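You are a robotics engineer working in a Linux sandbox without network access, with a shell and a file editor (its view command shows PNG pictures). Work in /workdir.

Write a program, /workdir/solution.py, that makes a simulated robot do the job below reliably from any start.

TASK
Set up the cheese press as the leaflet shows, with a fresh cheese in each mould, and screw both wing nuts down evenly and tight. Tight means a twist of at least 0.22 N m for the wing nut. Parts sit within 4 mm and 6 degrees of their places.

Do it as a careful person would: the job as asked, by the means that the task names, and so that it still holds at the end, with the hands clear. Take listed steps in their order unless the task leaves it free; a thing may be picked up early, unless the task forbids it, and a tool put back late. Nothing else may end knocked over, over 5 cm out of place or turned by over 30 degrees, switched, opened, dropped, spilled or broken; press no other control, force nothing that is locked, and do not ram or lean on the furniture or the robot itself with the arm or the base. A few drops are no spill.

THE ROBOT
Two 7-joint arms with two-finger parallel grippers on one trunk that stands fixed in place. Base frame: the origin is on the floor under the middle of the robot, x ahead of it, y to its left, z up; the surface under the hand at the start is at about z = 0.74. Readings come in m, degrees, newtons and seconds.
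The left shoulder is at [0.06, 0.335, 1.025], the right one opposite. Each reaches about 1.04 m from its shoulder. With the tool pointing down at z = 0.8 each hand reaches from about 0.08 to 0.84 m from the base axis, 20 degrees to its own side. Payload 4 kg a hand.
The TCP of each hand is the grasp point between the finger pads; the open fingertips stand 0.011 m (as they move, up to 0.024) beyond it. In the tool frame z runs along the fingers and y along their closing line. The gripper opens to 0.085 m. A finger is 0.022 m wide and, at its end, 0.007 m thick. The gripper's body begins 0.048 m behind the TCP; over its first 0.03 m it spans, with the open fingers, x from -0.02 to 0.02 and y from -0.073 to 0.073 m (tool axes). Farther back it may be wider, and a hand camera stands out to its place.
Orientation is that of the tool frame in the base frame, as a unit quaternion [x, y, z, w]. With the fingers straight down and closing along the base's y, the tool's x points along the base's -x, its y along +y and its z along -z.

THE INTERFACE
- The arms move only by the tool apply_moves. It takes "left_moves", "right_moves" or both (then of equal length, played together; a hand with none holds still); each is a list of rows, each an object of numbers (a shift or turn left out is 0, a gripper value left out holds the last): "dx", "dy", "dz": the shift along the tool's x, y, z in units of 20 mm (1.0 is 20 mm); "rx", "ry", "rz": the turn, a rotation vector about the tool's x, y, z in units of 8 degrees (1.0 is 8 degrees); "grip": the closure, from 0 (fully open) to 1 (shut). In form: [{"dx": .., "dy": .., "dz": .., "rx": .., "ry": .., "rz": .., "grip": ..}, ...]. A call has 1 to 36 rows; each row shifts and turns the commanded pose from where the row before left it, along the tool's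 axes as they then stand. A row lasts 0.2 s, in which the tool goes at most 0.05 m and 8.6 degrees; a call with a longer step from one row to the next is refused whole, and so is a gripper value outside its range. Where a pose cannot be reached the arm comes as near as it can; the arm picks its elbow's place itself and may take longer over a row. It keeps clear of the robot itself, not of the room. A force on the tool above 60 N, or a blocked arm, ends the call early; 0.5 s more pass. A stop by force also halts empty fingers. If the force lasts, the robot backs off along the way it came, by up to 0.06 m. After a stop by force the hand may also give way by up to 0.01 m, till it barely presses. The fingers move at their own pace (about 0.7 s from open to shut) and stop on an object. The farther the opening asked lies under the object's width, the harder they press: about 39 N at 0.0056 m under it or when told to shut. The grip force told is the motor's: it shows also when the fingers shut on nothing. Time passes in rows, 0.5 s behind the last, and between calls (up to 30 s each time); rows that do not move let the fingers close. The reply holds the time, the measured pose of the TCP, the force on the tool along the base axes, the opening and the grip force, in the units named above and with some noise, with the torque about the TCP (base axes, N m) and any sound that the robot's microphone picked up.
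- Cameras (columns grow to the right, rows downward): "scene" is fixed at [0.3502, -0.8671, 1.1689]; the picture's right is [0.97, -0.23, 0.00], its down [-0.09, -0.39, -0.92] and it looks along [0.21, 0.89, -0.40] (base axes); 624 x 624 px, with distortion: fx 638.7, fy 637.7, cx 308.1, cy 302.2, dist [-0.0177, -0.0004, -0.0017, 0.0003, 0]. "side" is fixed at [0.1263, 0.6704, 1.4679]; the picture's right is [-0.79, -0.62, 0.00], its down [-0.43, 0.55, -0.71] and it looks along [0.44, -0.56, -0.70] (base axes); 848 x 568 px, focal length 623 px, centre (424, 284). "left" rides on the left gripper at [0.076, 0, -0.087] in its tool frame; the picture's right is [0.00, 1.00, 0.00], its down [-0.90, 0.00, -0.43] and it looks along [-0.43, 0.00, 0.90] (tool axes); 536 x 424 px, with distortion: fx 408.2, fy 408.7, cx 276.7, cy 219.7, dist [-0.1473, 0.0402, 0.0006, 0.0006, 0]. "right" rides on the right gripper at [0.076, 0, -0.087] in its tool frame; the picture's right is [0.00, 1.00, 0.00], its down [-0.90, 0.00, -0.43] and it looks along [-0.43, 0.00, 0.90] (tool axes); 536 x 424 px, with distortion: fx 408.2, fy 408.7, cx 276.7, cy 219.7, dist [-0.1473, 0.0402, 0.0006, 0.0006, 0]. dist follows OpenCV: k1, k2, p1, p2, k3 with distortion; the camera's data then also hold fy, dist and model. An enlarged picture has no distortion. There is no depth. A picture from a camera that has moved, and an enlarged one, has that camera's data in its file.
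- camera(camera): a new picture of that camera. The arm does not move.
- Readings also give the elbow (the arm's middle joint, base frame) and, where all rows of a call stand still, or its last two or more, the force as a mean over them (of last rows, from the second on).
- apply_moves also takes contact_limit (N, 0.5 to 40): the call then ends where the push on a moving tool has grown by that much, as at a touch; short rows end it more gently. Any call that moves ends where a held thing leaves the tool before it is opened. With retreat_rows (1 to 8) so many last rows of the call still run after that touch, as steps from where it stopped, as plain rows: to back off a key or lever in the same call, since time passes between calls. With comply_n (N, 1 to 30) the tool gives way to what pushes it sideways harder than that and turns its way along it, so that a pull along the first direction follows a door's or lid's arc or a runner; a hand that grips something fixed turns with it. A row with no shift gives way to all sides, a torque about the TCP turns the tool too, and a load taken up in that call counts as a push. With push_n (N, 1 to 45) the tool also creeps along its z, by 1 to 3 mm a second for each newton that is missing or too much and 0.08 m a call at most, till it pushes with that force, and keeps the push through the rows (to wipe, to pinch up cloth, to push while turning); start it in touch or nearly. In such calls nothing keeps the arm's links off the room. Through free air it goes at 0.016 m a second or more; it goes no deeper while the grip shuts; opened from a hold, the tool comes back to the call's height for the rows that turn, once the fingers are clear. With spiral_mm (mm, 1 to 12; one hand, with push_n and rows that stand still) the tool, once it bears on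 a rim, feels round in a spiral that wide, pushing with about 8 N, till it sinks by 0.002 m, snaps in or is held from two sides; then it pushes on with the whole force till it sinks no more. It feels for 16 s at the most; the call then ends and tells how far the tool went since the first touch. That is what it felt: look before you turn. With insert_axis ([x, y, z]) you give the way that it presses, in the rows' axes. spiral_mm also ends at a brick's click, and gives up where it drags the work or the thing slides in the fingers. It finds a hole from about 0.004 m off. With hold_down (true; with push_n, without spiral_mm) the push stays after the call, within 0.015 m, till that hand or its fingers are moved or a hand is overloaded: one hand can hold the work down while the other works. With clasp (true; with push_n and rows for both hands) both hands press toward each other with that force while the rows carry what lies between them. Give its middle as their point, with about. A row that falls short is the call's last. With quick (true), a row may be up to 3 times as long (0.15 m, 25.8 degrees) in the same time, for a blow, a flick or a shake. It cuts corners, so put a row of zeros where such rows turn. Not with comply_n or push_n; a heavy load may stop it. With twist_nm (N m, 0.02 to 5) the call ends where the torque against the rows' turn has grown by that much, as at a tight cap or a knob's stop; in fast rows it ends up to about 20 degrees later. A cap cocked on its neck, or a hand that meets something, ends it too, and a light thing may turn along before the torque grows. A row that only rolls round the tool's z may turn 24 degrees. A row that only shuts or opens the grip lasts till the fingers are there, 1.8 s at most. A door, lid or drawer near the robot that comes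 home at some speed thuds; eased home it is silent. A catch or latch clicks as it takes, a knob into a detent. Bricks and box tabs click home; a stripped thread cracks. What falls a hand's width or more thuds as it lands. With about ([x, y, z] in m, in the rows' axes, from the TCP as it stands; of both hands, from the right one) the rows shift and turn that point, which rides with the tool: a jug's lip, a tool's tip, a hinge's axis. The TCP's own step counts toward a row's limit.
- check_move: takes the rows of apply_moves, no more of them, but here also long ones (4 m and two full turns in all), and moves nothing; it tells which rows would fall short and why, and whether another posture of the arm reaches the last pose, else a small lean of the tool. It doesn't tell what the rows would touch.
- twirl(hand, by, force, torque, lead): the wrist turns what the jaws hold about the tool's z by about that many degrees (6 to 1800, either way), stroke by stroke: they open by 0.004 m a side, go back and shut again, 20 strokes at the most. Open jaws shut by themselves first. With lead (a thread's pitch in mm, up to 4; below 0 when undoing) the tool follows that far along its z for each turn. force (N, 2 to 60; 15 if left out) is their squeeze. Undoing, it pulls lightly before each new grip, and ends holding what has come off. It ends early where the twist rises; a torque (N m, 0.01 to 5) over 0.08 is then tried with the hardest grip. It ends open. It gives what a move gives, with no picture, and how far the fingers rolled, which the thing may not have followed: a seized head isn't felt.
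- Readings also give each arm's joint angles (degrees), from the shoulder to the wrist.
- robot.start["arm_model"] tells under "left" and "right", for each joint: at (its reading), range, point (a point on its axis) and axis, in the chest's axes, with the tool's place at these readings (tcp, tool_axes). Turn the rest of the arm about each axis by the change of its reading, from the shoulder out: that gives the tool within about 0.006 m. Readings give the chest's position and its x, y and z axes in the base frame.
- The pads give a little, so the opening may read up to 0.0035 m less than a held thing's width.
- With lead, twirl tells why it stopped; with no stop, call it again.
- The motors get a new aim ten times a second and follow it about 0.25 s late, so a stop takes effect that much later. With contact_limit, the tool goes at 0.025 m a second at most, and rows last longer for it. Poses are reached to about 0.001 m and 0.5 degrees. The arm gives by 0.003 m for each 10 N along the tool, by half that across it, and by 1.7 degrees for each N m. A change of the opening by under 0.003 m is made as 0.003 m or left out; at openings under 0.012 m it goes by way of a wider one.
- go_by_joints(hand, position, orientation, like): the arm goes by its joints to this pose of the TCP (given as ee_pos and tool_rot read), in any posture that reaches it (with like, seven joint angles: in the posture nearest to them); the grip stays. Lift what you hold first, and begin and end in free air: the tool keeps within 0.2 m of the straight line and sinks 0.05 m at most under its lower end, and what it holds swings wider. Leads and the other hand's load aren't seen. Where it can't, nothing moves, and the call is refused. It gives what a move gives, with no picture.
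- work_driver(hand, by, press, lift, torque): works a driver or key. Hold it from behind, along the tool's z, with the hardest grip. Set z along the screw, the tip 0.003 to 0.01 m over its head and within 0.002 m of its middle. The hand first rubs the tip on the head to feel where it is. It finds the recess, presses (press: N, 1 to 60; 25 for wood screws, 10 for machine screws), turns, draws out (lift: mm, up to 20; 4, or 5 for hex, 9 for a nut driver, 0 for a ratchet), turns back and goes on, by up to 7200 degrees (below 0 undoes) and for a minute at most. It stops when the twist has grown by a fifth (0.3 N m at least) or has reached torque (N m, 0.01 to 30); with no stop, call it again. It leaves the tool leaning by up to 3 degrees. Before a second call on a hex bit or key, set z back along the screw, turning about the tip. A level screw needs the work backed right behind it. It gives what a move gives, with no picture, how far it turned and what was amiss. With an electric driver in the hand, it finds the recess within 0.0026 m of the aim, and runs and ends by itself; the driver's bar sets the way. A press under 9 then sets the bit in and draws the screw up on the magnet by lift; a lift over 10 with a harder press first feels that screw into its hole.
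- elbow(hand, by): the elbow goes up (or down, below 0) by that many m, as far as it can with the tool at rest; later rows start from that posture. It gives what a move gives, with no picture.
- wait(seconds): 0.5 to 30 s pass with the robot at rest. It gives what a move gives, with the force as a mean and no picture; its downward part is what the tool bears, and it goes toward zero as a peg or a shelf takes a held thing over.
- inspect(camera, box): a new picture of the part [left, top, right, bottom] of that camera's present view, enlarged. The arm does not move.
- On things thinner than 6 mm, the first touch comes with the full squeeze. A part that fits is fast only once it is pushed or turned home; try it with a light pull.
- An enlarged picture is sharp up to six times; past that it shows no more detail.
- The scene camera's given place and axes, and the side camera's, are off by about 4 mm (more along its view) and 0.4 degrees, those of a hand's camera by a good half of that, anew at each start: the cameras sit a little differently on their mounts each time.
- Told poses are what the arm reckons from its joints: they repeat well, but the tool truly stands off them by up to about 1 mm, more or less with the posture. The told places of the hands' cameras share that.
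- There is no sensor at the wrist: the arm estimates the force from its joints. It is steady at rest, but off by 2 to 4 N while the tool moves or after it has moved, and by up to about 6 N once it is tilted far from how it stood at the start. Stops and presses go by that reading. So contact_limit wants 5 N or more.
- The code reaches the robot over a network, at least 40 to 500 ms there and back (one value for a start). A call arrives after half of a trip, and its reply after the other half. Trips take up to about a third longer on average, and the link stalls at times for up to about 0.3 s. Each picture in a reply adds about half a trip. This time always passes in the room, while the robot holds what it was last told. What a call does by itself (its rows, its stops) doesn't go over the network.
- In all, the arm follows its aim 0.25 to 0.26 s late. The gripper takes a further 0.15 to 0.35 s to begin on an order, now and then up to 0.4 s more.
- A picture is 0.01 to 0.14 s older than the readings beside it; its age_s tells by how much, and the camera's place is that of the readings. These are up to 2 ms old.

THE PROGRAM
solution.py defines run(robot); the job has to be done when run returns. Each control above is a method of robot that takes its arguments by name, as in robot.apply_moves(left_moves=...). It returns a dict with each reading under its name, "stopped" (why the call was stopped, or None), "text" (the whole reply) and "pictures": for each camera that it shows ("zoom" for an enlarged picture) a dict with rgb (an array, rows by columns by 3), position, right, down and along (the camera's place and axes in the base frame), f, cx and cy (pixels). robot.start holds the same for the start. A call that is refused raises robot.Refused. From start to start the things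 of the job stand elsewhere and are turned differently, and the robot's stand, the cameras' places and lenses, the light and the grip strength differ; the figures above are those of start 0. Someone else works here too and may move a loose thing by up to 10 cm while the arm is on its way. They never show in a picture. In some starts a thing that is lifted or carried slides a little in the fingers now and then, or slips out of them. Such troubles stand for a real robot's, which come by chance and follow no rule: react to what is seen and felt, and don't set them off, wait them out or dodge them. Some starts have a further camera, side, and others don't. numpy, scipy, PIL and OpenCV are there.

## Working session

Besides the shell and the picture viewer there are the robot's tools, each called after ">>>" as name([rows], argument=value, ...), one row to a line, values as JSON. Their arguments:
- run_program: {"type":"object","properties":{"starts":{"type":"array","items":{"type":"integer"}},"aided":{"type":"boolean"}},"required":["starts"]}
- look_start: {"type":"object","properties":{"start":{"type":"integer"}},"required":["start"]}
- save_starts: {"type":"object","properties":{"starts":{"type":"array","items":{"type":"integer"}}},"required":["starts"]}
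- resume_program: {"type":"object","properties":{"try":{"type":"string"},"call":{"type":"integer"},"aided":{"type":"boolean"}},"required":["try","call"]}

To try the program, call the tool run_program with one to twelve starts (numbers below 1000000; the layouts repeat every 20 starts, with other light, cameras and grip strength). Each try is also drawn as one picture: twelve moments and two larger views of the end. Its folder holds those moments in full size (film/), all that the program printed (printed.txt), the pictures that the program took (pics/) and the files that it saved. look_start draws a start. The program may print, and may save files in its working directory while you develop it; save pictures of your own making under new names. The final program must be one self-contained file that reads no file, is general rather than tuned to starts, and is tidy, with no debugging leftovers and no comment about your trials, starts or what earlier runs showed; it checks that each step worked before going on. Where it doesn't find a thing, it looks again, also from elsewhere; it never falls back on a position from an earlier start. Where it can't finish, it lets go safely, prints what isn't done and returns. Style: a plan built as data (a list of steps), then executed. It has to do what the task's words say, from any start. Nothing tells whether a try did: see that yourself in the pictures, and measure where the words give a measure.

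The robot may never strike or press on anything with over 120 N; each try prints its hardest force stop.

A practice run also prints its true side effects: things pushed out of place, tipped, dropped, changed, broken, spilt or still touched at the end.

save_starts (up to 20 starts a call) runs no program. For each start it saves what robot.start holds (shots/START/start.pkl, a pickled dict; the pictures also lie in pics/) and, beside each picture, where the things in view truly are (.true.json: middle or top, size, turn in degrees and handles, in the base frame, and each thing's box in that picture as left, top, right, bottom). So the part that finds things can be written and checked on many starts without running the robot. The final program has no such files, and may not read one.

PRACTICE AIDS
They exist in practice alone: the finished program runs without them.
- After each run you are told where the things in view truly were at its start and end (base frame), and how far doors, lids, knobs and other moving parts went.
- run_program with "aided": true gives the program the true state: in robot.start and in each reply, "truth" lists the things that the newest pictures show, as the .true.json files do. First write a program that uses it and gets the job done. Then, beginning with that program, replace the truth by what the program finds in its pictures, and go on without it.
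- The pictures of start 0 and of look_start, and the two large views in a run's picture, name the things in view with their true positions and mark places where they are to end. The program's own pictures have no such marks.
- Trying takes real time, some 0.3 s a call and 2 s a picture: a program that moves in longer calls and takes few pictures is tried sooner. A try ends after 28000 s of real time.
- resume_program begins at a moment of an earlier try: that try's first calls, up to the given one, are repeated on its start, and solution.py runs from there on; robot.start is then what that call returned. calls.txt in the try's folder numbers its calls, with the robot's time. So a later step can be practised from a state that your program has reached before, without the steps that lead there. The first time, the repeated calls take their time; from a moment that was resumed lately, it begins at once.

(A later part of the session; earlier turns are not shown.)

```bash
cd /workdir; wc -l src/*; cat src/a_* src/b_*
```

```text
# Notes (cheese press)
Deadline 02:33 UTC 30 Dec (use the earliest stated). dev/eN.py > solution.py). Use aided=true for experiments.
  237 src/a_geometry.py
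  178 src/b_parts.py
  290 src/c_vision.py
  196 src/d_arm.py
  173 src/e_room.py
  156 src/f_planner.py
  146 src/g_pilot.py
  311 src/h_job.py
 1687 total
"""Sets up the cheese press: finds every part with the hand cameras, stacks the parts in the
leaflet's order and screws both wing nuts down in turns until they are tight.

Lengths are in metres and angles in degrees, except in the part models, which are in millimetres.
"""
import contextlib
import itertools
from collections import namedtuple

import cv2
import numpy as np
from scipy.spatial.transform import Rotation

MM = 0.001
TABLE = 0.74
X, Y, Z = np.eye(3)


class Trouble(Exception):
    """A step did not work out; it may be tried again."""


class GiveUp(Exception):
    """The job cannot go on."""


# ------------------------------------------------------------------------------------ geometry

def spin(axis, degrees):
    return cv2.Rodrigues(np.radians(degrees) * np.asarray(axis, float))[0]


def turn_of(matrix):
    """The rotation vector of a matrix, in degrees."""
    return np.degrees(Rotation.from_matrix(matrix).as_rotvec())


def wrap(angle, period=360.0):
    return (angle + period / 2) % period - period / 2


def bearing(vector):
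    return np.degrees(np.arctan2(vector[1], vector[0]))


def norm(vector):
    return np.linalg.norm(vector, axis=-1)


def unit(vector):
    return vector / np.maximum(norm(vector), 1e-12)[..., None]


def level(vector):
    return np.array([vector[0], vector[1], 0.0])


class Pose:
    """A frame: its origin p and its axes, the columns of R."""

    def __init__(self, p=(0, 0, 0), R=np.eye(3)):
        self.p, self.R = np.array(p, float), R

    @staticmethod
    def flat(x, y, z, yaw=0.0):
        return Pose((x, y, z), spin(Z, yaw))

    def __matmul__(self, other):
        return Pose(self(other.p), self.R @ other.R)

    def __call__(self, points):
        return points @ self.R.T + self.p

    def local(self, points):
        return (points - self.p) @ self.R

    def inverse(self):
        return Pose(-self.p @ self.R, self.R.T)

    def shifted(self, shift):
        return Pose(self.p + shift, self.R)

    def turned(self, vector, about=None):
        """Turned by a rotation vector in degrees, about its origin or another point."""
        R = spin(vector, 1.0)
        about = self.p if about is None else about
        return Pose(about + R @ (self.p - about), R @ self.R)

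    @property
    def yaw(self):
        return bearing(self.R[:, 0])

    @property
    def tilt(self):
        return np.degrees(np.arccos(np.clip(self.R[2, 2], -1, 1)))


class Prism:
    """A convex outline drawn out along z."""

    def __init__(self, outline, low, high, pose):
        sides = np.roll(outline, -1, 0) - outline
        normals = unit(np.c_[sides[:, 1], -sides[:, 0]])
        normals *= np.sign(((outline - outline.mean(0)) * normals).sum(1))[:, None]
        self.normals = np.vstack([np.c_[normals, np.zeros(len(normals))], Z, -Z])
        self.offsets = np.r_[(normals * outline).sum(1), high, -low]
        self.pose = pose

    def chord(self, points, eye):
        """The share of each line from a point to the eye that runs inside."""
        points, eye = self.pose.local(points), self.pose.local(eye)
        rate = (eye - points) @ self.normals.T
        rate[np.abs(rate) < 1e-12] = 1e-12
        cut = (self.offsets - points @ self.normals.T) / rate
        enter = np.where(rate < 0, cut, 0).max(1).clip(0)
        return (np.where(rate > 0, cut, 1).min(1) - enter).clip(0)


class Drum:
    """An upright cylinder, hollow if it has a bore."""

    def __init__(self, centre, radius, low, high, bore):
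        self.centre, self.radius, self.low, self.high, self.bore = centre, radius, low, high, bore

    def chord(self, points, eye):
        ray = eye - points
        rise = np.where(np.abs(ray[:, 2]) < 1e-12, 1e-12, ray[:, 2])
        ends = np.sort((np.array([self.low, self.high]) - points[:, 2:]) / rise[:, None], 1).clip(0, 1)
        start, run = points[:, :2] - self.centre, ray[:, :2]
        square = (run ** 2).sum(1) + 1e-16
        middle = -(start * run).sum(1) / square

        def inside(radius):
            half = np.sqrt((middle ** 2 - ((start ** 2).sum(1) - radius ** 2) / square).clip(0))
            return (np.minimum(middle + half, ends[:, 1]) - np.maximum(middle - half, ends[:, 0])).clip(0)

        return inside(self.radius) - inside(self.bore)


def rectangle(length, width, at=(0, 0)):
    return np.array([(-1, -1), (1, -1), (1, 1), (-1, 1)]) * (length / 2, width / 2) + at


class Shape:
    """A model in millimetres: edges to look for, solids that hide edges, and points to keep clear of."""

    def __init__(self, spacing):
        self.spacing = spacing
        self.edges = np.zeros((0, 7))
        self.skin, self.bounds = np.zeros((0, 3)), None
        self.walls, self.solids = [], []

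    def add_edges(self, points, tangents, weight):
        if weight:
            rows = np.c_[points * MM, np.broadcast_to(tangents, points.shape), np.full(len(points), weight)]
            self.edges = np.vstack([self.edges, rows])

    def line(self, start, end, weight=1.0, pose=Pose()):
        start, end = pose(np.array(start, float)), pose(np.array(end, float))
        count = max(1, round(norm(end - start) / self.spacing))
        self.add_edges(start + (end - start) * ((np.arange(count) + 0.5) / count)[:, None], unit(end - start), weight)
        return self

    def loop(self, outline, z, weight=1.0, pose=Pose()):
        for a, b in zip(outline, np.roll(outline, -1, 0)):
            self.line((*a, z), (*b, z), weight, pose)
        return self

    def ring(self, radius, z, weight=1.0, at=(0, 0)):
        angle = np.linspace(0, 2 * np.pi, max(16, round(2 * np.pi * radius / self.spacing)), endpoint=False)
        c, s = np.cos(angle), np.sin(angle)
        self.add_edges(np.c_[at[0] + radius * c, at[1] + radius * s, z + 0 * c], np.c_[-s, c, 0 * c], weight)
        return self

    def prism(self, outline, low, high, top=1.0, foot=0.4, pose=Pose()):
        outline = np.array(outline, float)
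        self.solids.append(Prism(outline * MM, low * MM, high * MM, Pose(pose.p * MM, pose.R)))
        self.loop(outline, high, top, pose).loop(outline, low, foot, pose)
        for corner in outline:
            self.line((*corner, low), (*corner, high), min(top, foot), pose)
        rim = np.vstack([np.linspace(a, b, int(norm(b - a) / 5) + 1, endpoint=False)
                         for a, b in zip(outline, np.roll(outline, -1, 0))])
        grid = np.mgrid[rim[:, 0].min():rim[:, 0].max():7, rim[:, 1].min():rim[:, 1].max():7].reshape(2, -1).T
        face = [q for q in grid if cv2.pointPolygonTest(outline.astype(np.float32), tuple(q), False) > 0]
        self.add_skin(rim, low, high, face, pose)
        return self

    def block(self, length, width, low, high, weight=1.0, at=(0, 0)):
        """A wooden block with its edges chamfered by 2 mm."""
        self.prism(rectangle(length, width, at), low + 2, high - 2, top=weight, foot=weight / 2)
        return self.prism(rectangle(length - 4, width - 4, at), high - 2, high, top=weight / 2, foot=0)

    def drum(self, radius, low, high, top=1.0, foot=0.4, side=0.7, bore=0.0, at=(0, 0)):
        self.solids.append(Drum(np.array(at) * MM, radius * MM, low * MM, high * MM, bore * MM))
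        self.ring(radius, high, top, at).ring(radius, low, foot, at)
        if side:
            count = max(1, round((high - low) / self.spacing))
            heights = low + (high - low) * (np.arange(count) + 0.5) / count
            self.walls.append((np.array(at) * MM, radius * MM, heights * MM, side))
        circles = []
        for r in np.arange(radius, bore, -6):
            angle = np.linspace(0, 2 * np.pi, int(r * 1.4) + 4, endpoint=False)
            circles.append(np.c_[np.cos(angle), np.sin(angle)] * r + at)
        self.add_skin(circles[0], low, high, np.vstack(circles), Pose())
        return self

    def add_skin(self, rim, low, high, face, pose):
        layers = [np.c_[rim, np.full(len(rim), z)] for z in np.linspace(low, high, int((high - low) / 12) + 2)]
        layers.append(np.c_[np.reshape(face, (-1, 2)), np.full(len(face), high)])
        self.skin = np.vstack([self.skin, pose(np.vstack(layers)) * MM])
        self.bounds = np.array([self.skin.min(0), self.skin.max(0)])

    def outline(self, eye):
        """Points, tangents and weights of the edges, with the round walls' outlines as seen from eye."""
        rows = [self.edges]
        for centre, radius, heights, weight in self.walls:
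            distance = norm(eye[:2] - centre)
            if distance > 1.5 * radius:
                for sign in (-1, 1):
                    angle = np.radians(bearing(eye[:2] - centre)) + sign * np.arccos(radius / distance)
                    x, y = centre + radius * np.array([np.cos(angle), np.sin(angle)])
                    rows.append(np.array([(x, y, z, 0, 0, 1, weight) for z in heights]))
        rows = np.vstack(rows)
        return rows[:, :3], rows[:, 3:6], rows[:, 6]

    def may_hide(self, points, eye):
        """Whether the box round the shape meets the box round the lines of sight, up to the shape's top."""
        if not len(self.skin):
            return bool(self.solids)
        low, high = self.bounds
        tops = points + (eye - points) * ((high[2] - points[:, 2:]) / (eye[2] - points[:, 2:])).clip(0, 1)
        ends = np.vstack([points, tops if eye[2] > high[2] else eye])
        return (ends.min(0) < high).all() and (ends.max(0) > low).all()

    def depth_inside(self, points, eye):
        """How far the line of sight from each point runs through this shape."""
        return sum(solid.chord(points, eye) for solid in self.solids) * norm(eye - points)


# --------------------------------------------------------------------------------------- parts

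ROD, RING = 0.115, 0.046
BASE_TOP, ROD_TOP = 0.026, 0.158
WING = [(9, 2.3), (18, 4.5), (24, 13.5), (23, 21.5), (16, 22.6), (7.5, 11.5)]
THREAD_PITCH = 0.00125


def base_shape():
    shape = Shape(5).block(290, 136, 0, 26)
    shape.spacing = 2.5
    for at in itertools.product((-55, 55), (-54, 54)):
        shape.block(28, 10, 24, 34, 0.7, at)
    for side in (-1, 1):
        shape.block(10, 36, 24, 34, 0.7, (side * 97.5, 0))
        shape.drum(7, 26, 33, top=0, foot=0, side=0, at=(side * 115, 0))
        shape.drum(4, 33, 157, top=0, foot=0, side=0.6, at=(side * 115, 0)).ring(3, 158, 1.0, (side * 115, 0))
    return shape


def pan_shape():
    shape = Shape(4).prism(rectangle(182, 94), 1, 3, top=0, foot=0.3)
    for side in (-1, 1):
        shape.prism(rectangle(182, 2, (0, side * 46)), 3, 19, top=0, foot=0)
        shape.prism(rectangle(2, 90, (side * 90, 0)), 3, 19, top=0, foot=0)
    return shape.loop(rectangle(182, 94), 19).loop(rectangle(178, 90), 19, 0.6).loop(rectangle(178, 90), 3, 0.6)


def board_shape():
    shape = Shape(3.5).prism(rectangle(173, 85), 0, 8)
    for x in (-46, 46):
        shape.drum(35, 8, 13, top=0.8, foot=0.4, side=0, bore=32, at=(x, 0))
        shape.ring(32, 13, 0.8, (x, 0)).ring(32, 8, 0.4, (x, 0))
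    return shape.drum(7, 8, 35, top=0.5, foot=0.3, side=0.5).ring(6, 36, 0.5)


def bar_shape():
    shape = Shape(4).prism(rectangle(276, 34), 0, 20)
    shape.spacing = 1.3
    return shape.ring(5.2, 20, 1.0, (-115, 0)).ring(5.2, 20, 1.0, (115, 0))


def nut_shape():
    shape = Shape(1.3).drum(9, 0, 12, top=0.7, foot=0.7, bore=4.2).ring(4.2, 12, 0.5)
    for side in (-1, 1):
        shape.prism(np.array(WING) * (side, 1), -2.5, 2.5, top=1, foot=1, pose=Pose(R=spin(X, 90)))
    return shape


def rest_shape():
    shape = Shape(2.5).block(92, 44, 0, 8)
    for x in (-25, 25):
        shape.drum(8.5, 8, 17, top=0, foot=0, side=0, at=(x, 0)).drum(3, 17, 22, top=0.6, foot=0, side=0, at=(x, 0))
    return shape


def leaflet_shape():
    shape = Shape(7).line((-210, 0, 1), (210, 0, 1))
    card = Pose(R=spin(X, 63))
    shape.prism(rectangle(420, 297, (0, 148.5)), -2, 0, top=0, foot=0, pose=card)
    for x in (-210, 210):
        shape.line((x, 0, 0), (x, 297, 0), 1.0, card)
    return shape


# How a part's frame sits over the table in the ways that it may rest.
UPRIGHT = Pose()
ON_POST = Pose((0, 0, 0.017))
NUT_LYING = Pose((0, -0.011, 0.009), spin(X, -90))

# A colour is brightness, red over green and green over blue, in logs and relative to the table.
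Colour = namedtuple("Colour", "mean spread spots")


class Kind:
    """A sort of thing: period is the turn after which it looks the same (0 if round), rests how it may lie."""

    def __init__(self, name, shape, period, colours=(), rests=(UPRIGHT,)):
        self.name, self.shape, self.period, self.colours, self.rests = name, shape, period, colours, rests


def spots_round(radius, z, at=(0, 0)):
    return [(at[0] + radius * np.cos(a), at[1] + radius * np.sin(a), z) for a in np.arange(8) * np.pi / 4]


def spots_over(xs, ys, z):
    return list(itertools.product(xs, ys, [z]))


ORANGE = (0.14, 0.135, 0.16), (0.25, 0.06, 0.11)
DARK_WOOD = (-0.45, 0.19, 0.0), (0.3, 0.1, 0.17)
BLACK = (-1.9, 0.35, 0.1), (0.6, 0.4, 0.5)
WHITE = (0.6, -0.2, -0.28), (0.45, 0.1, 0.12)
BRASS = (-0.05, 0.13, 1.1), (0.55, 0.15, 0.45)
BARE_TABLE = (-0.1, 0.02, 0.02), (0.4, 0.09, 0.1)

BASE = Kind("base", base_shape(), 180, [
    Colour(*ORANGE, spots_over((-130, -80, -30, 30, 80, 130), (-55, -30, 30, 55), 26)),
    Colour(*DARK_WOOD, spots_over((-55, 55), (-54, 54), 34) + spots_over((-97.5, 97.5), (0,), 34))])
PAN = Kind("whey pan", pan_shape(), 180, [
    Colour((0.4, -0.15, -0.27), (0.6, 0.17, 0.15), spots_over((-75, -40, 0, 40, 75), (-30, 0, 30), 4))])
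BOARD = Kind("draining board", board_shape(), 180, [
    Colour((0.48, -0.02, 0.01), (0.25, 0.07, 0.09), spots_over((-78, -46, -18, 18, 46, 78), (-35, -5, 5, 35), 8))])
MOULD = Kind("mould", Shape(2.5).drum(30, 0, 50, bore=27.6).ring(27.6, 50).ring(27.6, 0, 0.4), 0, [
    Colour((0.5, -0.2, -0.28), (0.55, 0.12, 0.15), spots_round(27.5, 50))])
CHEESE = Kind("cheese", Shape(2.5).drum(25.5, 2, 42, top=0.6).drum(23, 42, 44, foot=0, side=0), 0, [
    Colour((0.7, -0.13, 0.04), (0.25, 0.08, 0.11), spots_round(17, 44) + spots_round(7, 44))])
FOLLOWER = Kind("follower", Shape(2).drum(26, 0, 12).drum(8, 12, 29, top=0.5).ring(6, 31), 0, [
    Colour((0.42, 0.0, 0.05), (0.2, 0.05, 0.08), spots_round(19, 12)), Colour(*BARE_TABLE, spots_round(36, 0))])
PUSHER = Kind("pusher block", Shape(2).drum(19, 0, 30, bore=9.5).ring(9.5, 30), 0, [
    Colour(*DARK_WOOD, spots_round(14, 30)), Colour(*BLACK, spots_round(3, 30)), Colour(*BARE_TABLE, spots_round(34, 0))])
BAR = Kind("crossbar", bar_shape(), 180, [
    Colour(*ORANGE, spots_over((-130, -90, -45, 0, 45, 90, 130), (-9, 9), 20)),
    Colour((-1.2, 0.3, 0.3), (0.8, 0.4, 0.5), spots_over((-115, 115), (0,), 20))])
WASHER = Kind("washer", Shape(1.3).drum(14, 0, 4, bore=4.5).ring(4.5, 4), 0, [
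    Colour((0.4, -0.16, -0.26), (0.65, 0.17, 0.14), spots_round(9, 4))], (ON_POST, UPRIGHT))
NUT = Kind("wing nut", nut_shape(), 180, [
    Colour(*BRASS, [(-18, 0, 15), (-14, 0, 9), (0, 0, 6), (14, 0, 9), (18, 0, 15)])], (NUT_LYING, UPRIGHT))
REST = Kind("washer rest", rest_shape(), 180)
LEAFLET = Kind("leaflet", leaflet_shape(), 360, [
    Colour(*WHITE, spots_over(range(-200, 201, 25), (6,), 4)),
    Colour(*BARE_TABLE, spots_over((-225, 225), (5, 10), 4) + spots_over((-150, -50, 50, 150), (-10,), 4))])
ROD_END = Kind("rod", Shape(0.8).drum(4, -28, -1, top=0.3, foot=0, side=0.5).ring(3, 0), 0)


# ------------------------------------------------------------------------------- the hand's body

FULL_OPENING = 0.0853
PAD_HALF = 0.011
WRIST = 0.3094


def fingertip(opening):
    """How far the fingertips stand beyond the TCP."""
    return np.sqrt(0.057 ** 2 - max(opening / 2 - 0.0063, 0) ** 2) - 0.033


def hand_boxes(opening):
    """Boxes (lowest and highest corner, tool frame) that cover the hand; the first two are the pads."""
    half, tip = opening / 2, fingertip(opening)
    fingers = [((-PAD_HALF, half, tip - 0.0375), (PAD_HALF, half + 0.007, tip)),
               ((-0.008, half + 0.007, tip - 0.041), (0.008, half + 0.0135, tip - 0.007)),
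               ((-0.019, half, -0.048), (0.019, half + 0.029, tip - 0.039)),
               ((-0.019, 0.0, -0.1), (0.019, 0.063 + 0.26 * half, -0.045))]
    boxes = []
    for low, high in fingers:
        boxes += [(low, high), ((low[0], -high[1], low[2]), (high[0], -low[1], high[2]))]
    return np.array(boxes + [((-0.038, -0.038, -0.135), (0.038, 0.038, -0.078)),
                             ((-0.054, -0.018, -0.125), (-0.03, 0.018, -0.081)),
                             ((0.03, -0.016, -0.12), (0.099, 0.016, -0.082)),
                             ((-0.046, -0.046, -0.172), (0.078, 0.046, -0.133)),
                             ((-0.048, -0.048, -0.35), (0.048, 0.048, -0.17))])


BOX_MARGINS = np.array([1, 1, 1.5, 1.5, 3, 3, 5, 5, 6, 6, 7, 10, 18]) * MM


def finger_shape(opening):
    """The fingers as they block the hand camera's view."""
    shape = Shape(1)
    for low, high in hand_boxes(opening)[:8]:
        outline = rectangle(*(high - low + 0.0016)[:2], (high + low)[:2] / 2)
        shape.solids.append(Prism(outline, low[2], high[2] + 0.0008, Pose()))
    return shape


def pad_strips(opening):
    """The light strips on the pads' sides that face the camera."""
    shape, half, tip = Shape(1.2), opening / MM / 2, fingertip(opening) / MM
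    for side in (-1, 1):
        inner, outer = side * (half + 1.4), side * (half + 6.5)
        outline = (inner, 3.2), (outer, 3.2), (outer, 37.2), (inner, 37.2)
        corners = [(11.2, y, tip - back) for y, back in outline]
        for a, b, weight in zip(corners, np.roll(corners, -1, 0), (4, 1, 4, 1)):
            shape.line(a, b, weight)
    return shape
```

```bash
cd /workdir; cat src/c_*
```

```text
# -------------------------------------------------------------------------------------- vision

Fit = namedtuple("Fit", "pose quality seen doubt")


def freedom(shifts=(), turns=(), lever=(0, 0, 0)):
    """The ways a pose may be off, each at its full range: shifts, and turns about a point lever behind it."""
    rows = [(*shift, 0, 0, 0) for shift in shifts] + [(*np.cross(np.radians(turn), lever), *turn) for turn in turns]
    return np.array(rows, float)


def displaced(pose, twist):
    return pose.turned(twist[3:]).shifted(twist[:3])


def motions(free, levers):
    return free[:, None, :3] + np.cross(np.radians(free[:, None, 3:]), levers)


def doubt_of(shape, pose, free, firmness):
    """How far the shape's edges may be off, in the mean."""
    moves = motions(free, shape.edges[:, :3] @ pose.R.T)
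    metric = np.einsum("inc,jnc->ij", moves, moves) / moves.shape[1]
    return np.sqrt(np.trace(np.linalg.solve(firmness + 3 * np.eye(len(free)), metric)))


def sample(image, pixels):
    shape = pixels.shape[:-1]
    pixels = pixels.astype(np.float32).reshape(shape[0], -1, 2)
    values = cv2.remap(image, pixels, None, cv2.INTER_LINEAR, borderMode=cv2.BORDER_REPLICATE)
    return values.reshape(shape + image.shape[2:])


def edge_field(image, floor):
    """Each pixel's edge as a vector at twice the angle of its normal, near unit length where it is clear."""
    dx, dy = (cv2.Sobel(image, -1, *order) / 8 for order in ((1, 0), (0, 1)))
    xx, yy, xy = (dx * dx).sum(2), (dy * dy).sum(2), (dx * dy).sum(2)
    return np.dstack([xx - yy, 2 * xy]) / (xx + yy + floor ** 2)[..., None]


def doubled(normals):
    return np.c_[normals[:, 0] ** 2 - normals[:, 1] ** 2, 2 * normals[:, 0] * normals[:, 1]]


def camera_pose(picture):
    u, _, v = np.linalg.svd(np.c_[picture["right"], picture["down"], picture["along"]])
    return Pose(picture["position"], u @ v)


class Sight:
    """What the camera of a picture can see from a pose; screens are the (shape, pose) pairs in its way."""

    def __init__(self, picture, camera, screens=()):
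        self.camera, self.screens = camera, list(screens)
        self.focal = np.array([picture["f"], picture.get("fy", picture["f"])])
        self.centre = np.array([picture["cx"], picture["cy"]]) - 0.5
        self.lens = picture.get("dist", np.zeros(5))
        self.size = np.array(picture["rgb"].shape[1::-1])

    def project(self, points):
        local = self.camera.local(points)
        flat = (local[..., :2] / np.maximum(local[..., 2:], 0.01)).clip(-1.3, 1.3)
        x, y = flat[..., 0], flat[..., 1]
        square = x * x + y * y
        k1, k2, p1, p2, k3 = self.lens
        bent = flat * (1 + square * (k1 + square * (k2 + square * k3)))[..., None]
        bent += np.stack([2 * p1 * x * y + p2 * (square + 2 * x * x), p1 * (square + 2 * y * y) + 2 * p2 * x * y], -1)
        return bent * self.focal + self.centre

    def framed(self, pixels, margin=4):
        return ((pixels > margin) & (pixels < self.size - 1 - margin)).all(-1)

    def shows(self, points, screens=()):
        shown = self.framed(self.project(points))
        for shape, pose in [*self.screens, *screens]:
            if not shown.any():
                break
            ends, eye = pose.local(points[shown]), pose.local(self.camera.p)
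            if shape.may_hide(ends, eye):
                shown[shown] = shape.depth_inside(ends, eye) < 0.0008
        return shown


class View(Sight):
    """A sight with its picture."""

    def __init__(self, picture, camera, screens=()):
        super().__init__(picture, camera, screens)
        self.rgb = cv2.GaussianBlur(picture["rgb"].astype(np.float32), (0, 0), 0.8)
        self.image = np.log(self.rgb + 40)
        self.floor = max(0.02, 3 * np.median(norm(cv2.Sobel(self.image, -1, 1, 0) / 8)))
        self.field = edge_field(self.image, 1.5 * self.floor)

    def colours(self):
        """The picture in the terms of a Colour: the many brown pixels give the table's own."""
        logs = np.log(self.rgb + 8)
        colours = np.dstack([logs.mean(2), -np.diff(logs, axis=2)])
        brown = ((colours > (3.9, 0.08, 0.12)) & (colours < (5.4, 0.38, 0.55))).all(2)
        return colours - (np.median(colours[brown], 0) if brown.any() else 0)


def likeness(colours, colour):
    """From 0 to 1, how well colours match, allowing for the darker, warmer light in the shade."""
    off, shade = (colours - colour.mean) / colour.spread, np.array([-0.25, 0.1, 0.12]) / colour.spread
    distance = (off ** 2).sum(-1) - (off @ shade) ** 2 / (1 + shade @ shade)
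    return (1 + distance / 6) ** -3.0


class Trace:
    """The visible edges of a posed shape in one view, and how they move in it with the pose."""

    def __init__(self, view, shape, pose, free, screens):
        points, tangents, weights = shape.outline(pose.local(view.camera.p))
        points, tangents = pose(points), tangents @ pose.R.T
        shown = view.shows(points, [(shape, pose), *screens])
        self.view, self.points, self.tangents, self.weights = view, points[shown], tangents[shown], weights[shown]
        self.origin, self.free = pose, free
        self.slack = np.hypot(0.7, 0.00025 * view.focal[0] / max(norm(view.camera.p - pose.p), 0.08))
        self.place(pose)

    def place(self, pose):
        move = pose @ self.origin.inverse()
        points, project = move(self.points), self.view.project
        self.pixels = project(points)
        self.along = unit(project(points + self.tangents @ move.R.T * 1e-4) - self.pixels)
        self.normals = self.along[:, ::-1] * (1, -1)
        self.flow = (project(points + 0.01 * motions(self.free, points - pose.p)) - self.pixels) / 0.01
        self.slopes = (self.flow * self.normals).sum(2).T

    def firmness(self, shares=1.0):
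        return (self.slopes.T * self.weights * shares) @ self.slopes / (3 * self.slack ** 2)

    def vote(self, steps, blur):
        """For each trial step in the free ways, the weight of the edges that land on an edge of the picture."""
        field = cv2.GaussianBlur(self.view.field, (0, 0), blur)
        keep = slice(None, None, len(self.weights) // 250 + 1)
        pixels = self.pixels[keep] + np.tensordot(steps, self.flow[:, keep], 1)
        return (sample(field, pixels) * doubled(self.normals[keep])).sum(2) @ self.weights[keep] * keep.step

    def match(self, window):
        """The distance in pixels from each edge to the nearest clear one in the picture, and how clear that is."""
        offsets = np.arange(-2 * window - 1, 2 * window + 1.1, 0.5)
        across = self.pixels[:, None] + offsets[:, None] * self.normals[:, None]
        profile = sum(sample(self.view.image, across + t * self.along[:, None]) for t in (-2, -1, 0, 1, 2)) / 5
        step = norm(profile[:, 2:] - profile[:, :-2])
        left, middle, right = step[:, :-2], step[:, 1:-1], step[:, 2:]
        clear = middle ** 2 / (middle ** 2 + self.view.floor ** 2) * ((middle >= left) & (middle > right))
        clear *= np.sqrt(middle / (middle.max(1, keepdims=True) + 1e-9))
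        best = (clear * np.exp(-0.5 * (offsets[2:-2] / window) ** 2)).argmax(1)
        at = np.arange(len(best)), best
        fraction = (left[at] - right[at]) / np.minimum(left[at] - 2 * middle[at] + right[at], -1e-9) / 2
        return offsets[2:-2][best] + 0.5 * fraction.clip(-1, 1), clear[at]


def trial_steps(slopes, weights):
    """A grid over the free ways, dense where they move the edges much, and its spacing in pixels."""
    strengths, ways = np.linalg.eigh((slopes.T * weights) @ slopes / weights.sum())
    spans, spacing = np.sqrt(strengths.clip(0)), 1.0
    while np.prod(2 * np.round(spans / spacing) + 1) > 4000:
        spacing *= 1.2
    counts = np.round(spans / spacing).astype(int)
    axes = [np.arange(-n, n + 1) / max(n, 1) for n in counts]
    return np.stack(np.meshgrid(*axes), -1).reshape(-1, len(axes)) @ ways.T, spacing


def settle(views, shape, guess, free, screens, step, window):
    """Draws the shape's edges onto the pictures' edges, from the guess moved by step."""
    traces = [Trace(view, shape, displaced(guess, step @ free), free, screens) for view in views]
    traces = [trace for trace in traces if len(trace.weights)]
    if not traces:
        return Fit(guess, 0.0, 0.0, np.inf)
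    for narrowing in (1.0, 0.7, 0.5, 0.3, 0.0, 0.0, 0.0):
        firmness, pull, hits = 0.0, -3.0 * step, 0.0
        for trace in traces:
            trace.place(displaced(guess, step @ free))
            width = max(trace.slack, narrowing * window)
            gaps, clear = trace.match(width + 0.5)
            shares = clear / (1 + (gaps / width / 1.5) ** 2) ** 2
            firmness += trace.firmness(shares)
            pull += (trace.slopes.T * trace.weights * shares) @ gaps / (3 * trace.slack ** 2)
            hits += (trace.weights * clear) @ np.exp(-0.5 * (gaps / trace.slack) ** 2)
        step = step + np.linalg.solve(firmness + 3 * np.eye(len(free)), pull)
    seen = sum(trace.weights.sum() for trace in traces)
    return Fit(displaced(guess, step @ free), hits / (seen + 3), seen / shape.edges[:, 6].sum(),
               doubt_of(shape, guess, free, firmness))


def fit(views, shape, guess, free, screens=()):
    """The pose near the guess at which the shape's edges best match the views."""
    traces = [Trace(view, shape, guess, free, screens) for view in views]
    traces = [trace for trace in traces if len(trace.weights) > 5]
    if not traces:
        return Fit(guess, 0.0, 0.0, np.inf)
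    steps, spacing = trial_steps(np.vstack([t.slopes for t in traces]), np.hstack([t.weights for t in traces]))
    votes = sum(trace.vote(steps, 0.6 * spacing) for trace in traces)
    views = [trace.view for trace in traces]
    fits = [settle(views, shape, guess, free, screens, 0 * steps[0], 3.0)]
    for _ in range(3):
        step = steps[votes.argmax()]
        fits.append(settle(views, shape, guess, free, screens, step, 1.5 * spacing + 1))
        votes[np.abs((steps - step) @ traces[0].slopes.T).mean(1) < spacing + 1] = -np.inf
    return max(fits, key=lambda found: found.quality)


def on_table(kind, rest, shift, turn):
    """The freedom of a part that rests on something level."""
    return freedom([shift * X, shift * Y], [turn * Z] if kind.period or rest.tilt else [])


class Chart:
    """Pictures from above, redrawn on level planes, in which parts are searched all over."""

    CELL = 0.0025

    def __init__(self, views, low, high):
        self.views, self.low = views, np.array(low)
        axes = [np.arange(a, b, self.CELL) for a, b in zip(low, high)]
        self.grid = np.stack(np.meshgrid(*axes), -1)
        self.layers, self.planes = [], {}
        for view in views:
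            u, v = np.meshgrid(*(np.arange(0, n, 4) for n in view.size))
            rays = np.dstack([(np.dstack([u, v]) - view.centre) / view.focal, np.ones(u.shape)]).reshape(-1, 3)
            ends = view.camera(rays * 0.25)
            free = view.shows(ends).reshape(u.shape) | ~view.framed(view.project(ends)).reshape(u.shape)
            free = cv2.resize(cv2.erode(free.astype(np.float32), np.ones((5, 5))), tuple(map(int, view.size)))
            self.layers.append(np.dstack([cv2.GaussianBlur(view.image, (0, 0), 0.6), view.colours(), free]))

    def plane(self, z):
        """The edge field, the colours and what is seen at all, for things at height z."""
        if z not in self.planes:
            points = np.dstack([self.grid, np.full(self.grid.shape[:2], TABLE + z)])
            total = np.zeros(self.grid.shape[:2] + (6,), np.float32)
            for view, layer in zip(self.views, self.layers):
                pixels = view.project(points)
                inside = view.framed(pixels)
                if inside.any():
                    box = np.ix_(*(np.flatnonzero(inside.any(axis)) for axis in (1, 0)))
                    drawn = np.dstack([sample(part.copy(), pixels[box]) for part in (layer[..., :3], layer[..., 3:])])
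                    weight = inside[box] * drawn[..., 6] / (0.1 + norm((pixels[box] - view.centre) / view.focal) ** 2)
                    field = edge_field(drawn[..., :3].copy(), 2.2 * view.floor)
                    total[box] += np.dstack([field, drawn[..., 3:6], np.ones(weight.shape)]) * weight[..., None]
            mean = total[..., :5] / np.maximum(total[..., 5:], 1e-6)
            self.planes[z] = cv2.GaussianBlur(mean[..., :2], (0, 0), 0.7), mean[..., 2:], total[..., 5] > 0.1
        return self.planes[z]

    def gather(self, image, points, values):
        """At each cell, the sum over the points of their values times the image at their offset."""
        cells = np.round(points[:, :2] / self.CELL).astype(int)
        reach = np.abs(cells).max(0)
        stamp = np.zeros((2 * reach[1] + 1, 2 * reach[0] + 1, values.shape[1]), np.float32)
        np.add.at(stamp, tuple((cells + reach).T[::-1]), values)
        padded = cv2.copyMakeBorder(image, *map(int, reach[[1, 1, 0, 0]]), cv2.BORDER_CONSTANT)
        return cv2.matchTemplate(padded, stamp, cv2.TM_CCORR)

    def search(self, kind, rest, count):
        """Places on the table where the kind may rest in this way, the likeliest first, with their scores."""
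        points, tangents, weights = kind.shape.outline(rest.local(Z))
        shown = kind.shape.depth_inside(points, rest.local(Z)) < 0.0008
        points, tangents = rest(points), tangents @ rest.R.T
        shown &= (np.abs(tangents[:, 2]) < 0.2) & (weights >= 0.5) & (points[:, 2] < 0.07)
        points, tangents, weights = points[shown], tangents[shown], weights[shown] / weights[shown].sum()
        heights = np.round(points[:, 2] / 0.004) * 0.004
        tints = []
        for colour in kind.colours:
            spots = rest(np.array(colour.spots) * MM)
            _, colours, known = self.plane(np.round(spots[:, 2].mean() / 0.004) * 0.004)
            tints.append(((likeness(colours, colour) * known).astype(np.float32), spots))
        radius = norm(points[:, :2]).max()
        period = 360 if rest.tilt else kind.period
        yaws = np.arange(0, period, np.degrees(2.4 * self.CELL / radius)) if period else [0.0]
        if kind is LEAFLET:
            yaws = np.arange(-120, -59, 2.0)
        best, best_yaw = np.zeros(self.grid.shape[:2]), np.zeros(self.grid.shape[:2])
        for yaw in yaws:
            turn = Pose(R=spin(Z, yaw))
            stamps = -doubled(turn(tangents)) * weights[:, None]
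            edges = sum(self.gather(self.plane(z)[0], turn(points[heights == z]), stamps[heights == z])
                        for z in np.unique(heights))
            tones = [self.gather(image, turn(spots), np.full((len(spots), 1), 1 / len(spots))) for image, spots in tints]
            score = edges * np.prod(np.add(tones, 0.02), 0) ** (1 / len(tones))
            best_yaw[score > best] = yaw
            best = np.maximum(best, score)
        found = []
        for _ in range(count):
            cell = np.unravel_index(best.argmax(), best.shape)
            found.append((best[cell], Pose.flat(*self.grid[cell], TABLE, best_yaw[cell]) @ rest))
            best[norm(self.grid - self.grid[cell]) < min(radius, 0.03)] = 0
        return found
```

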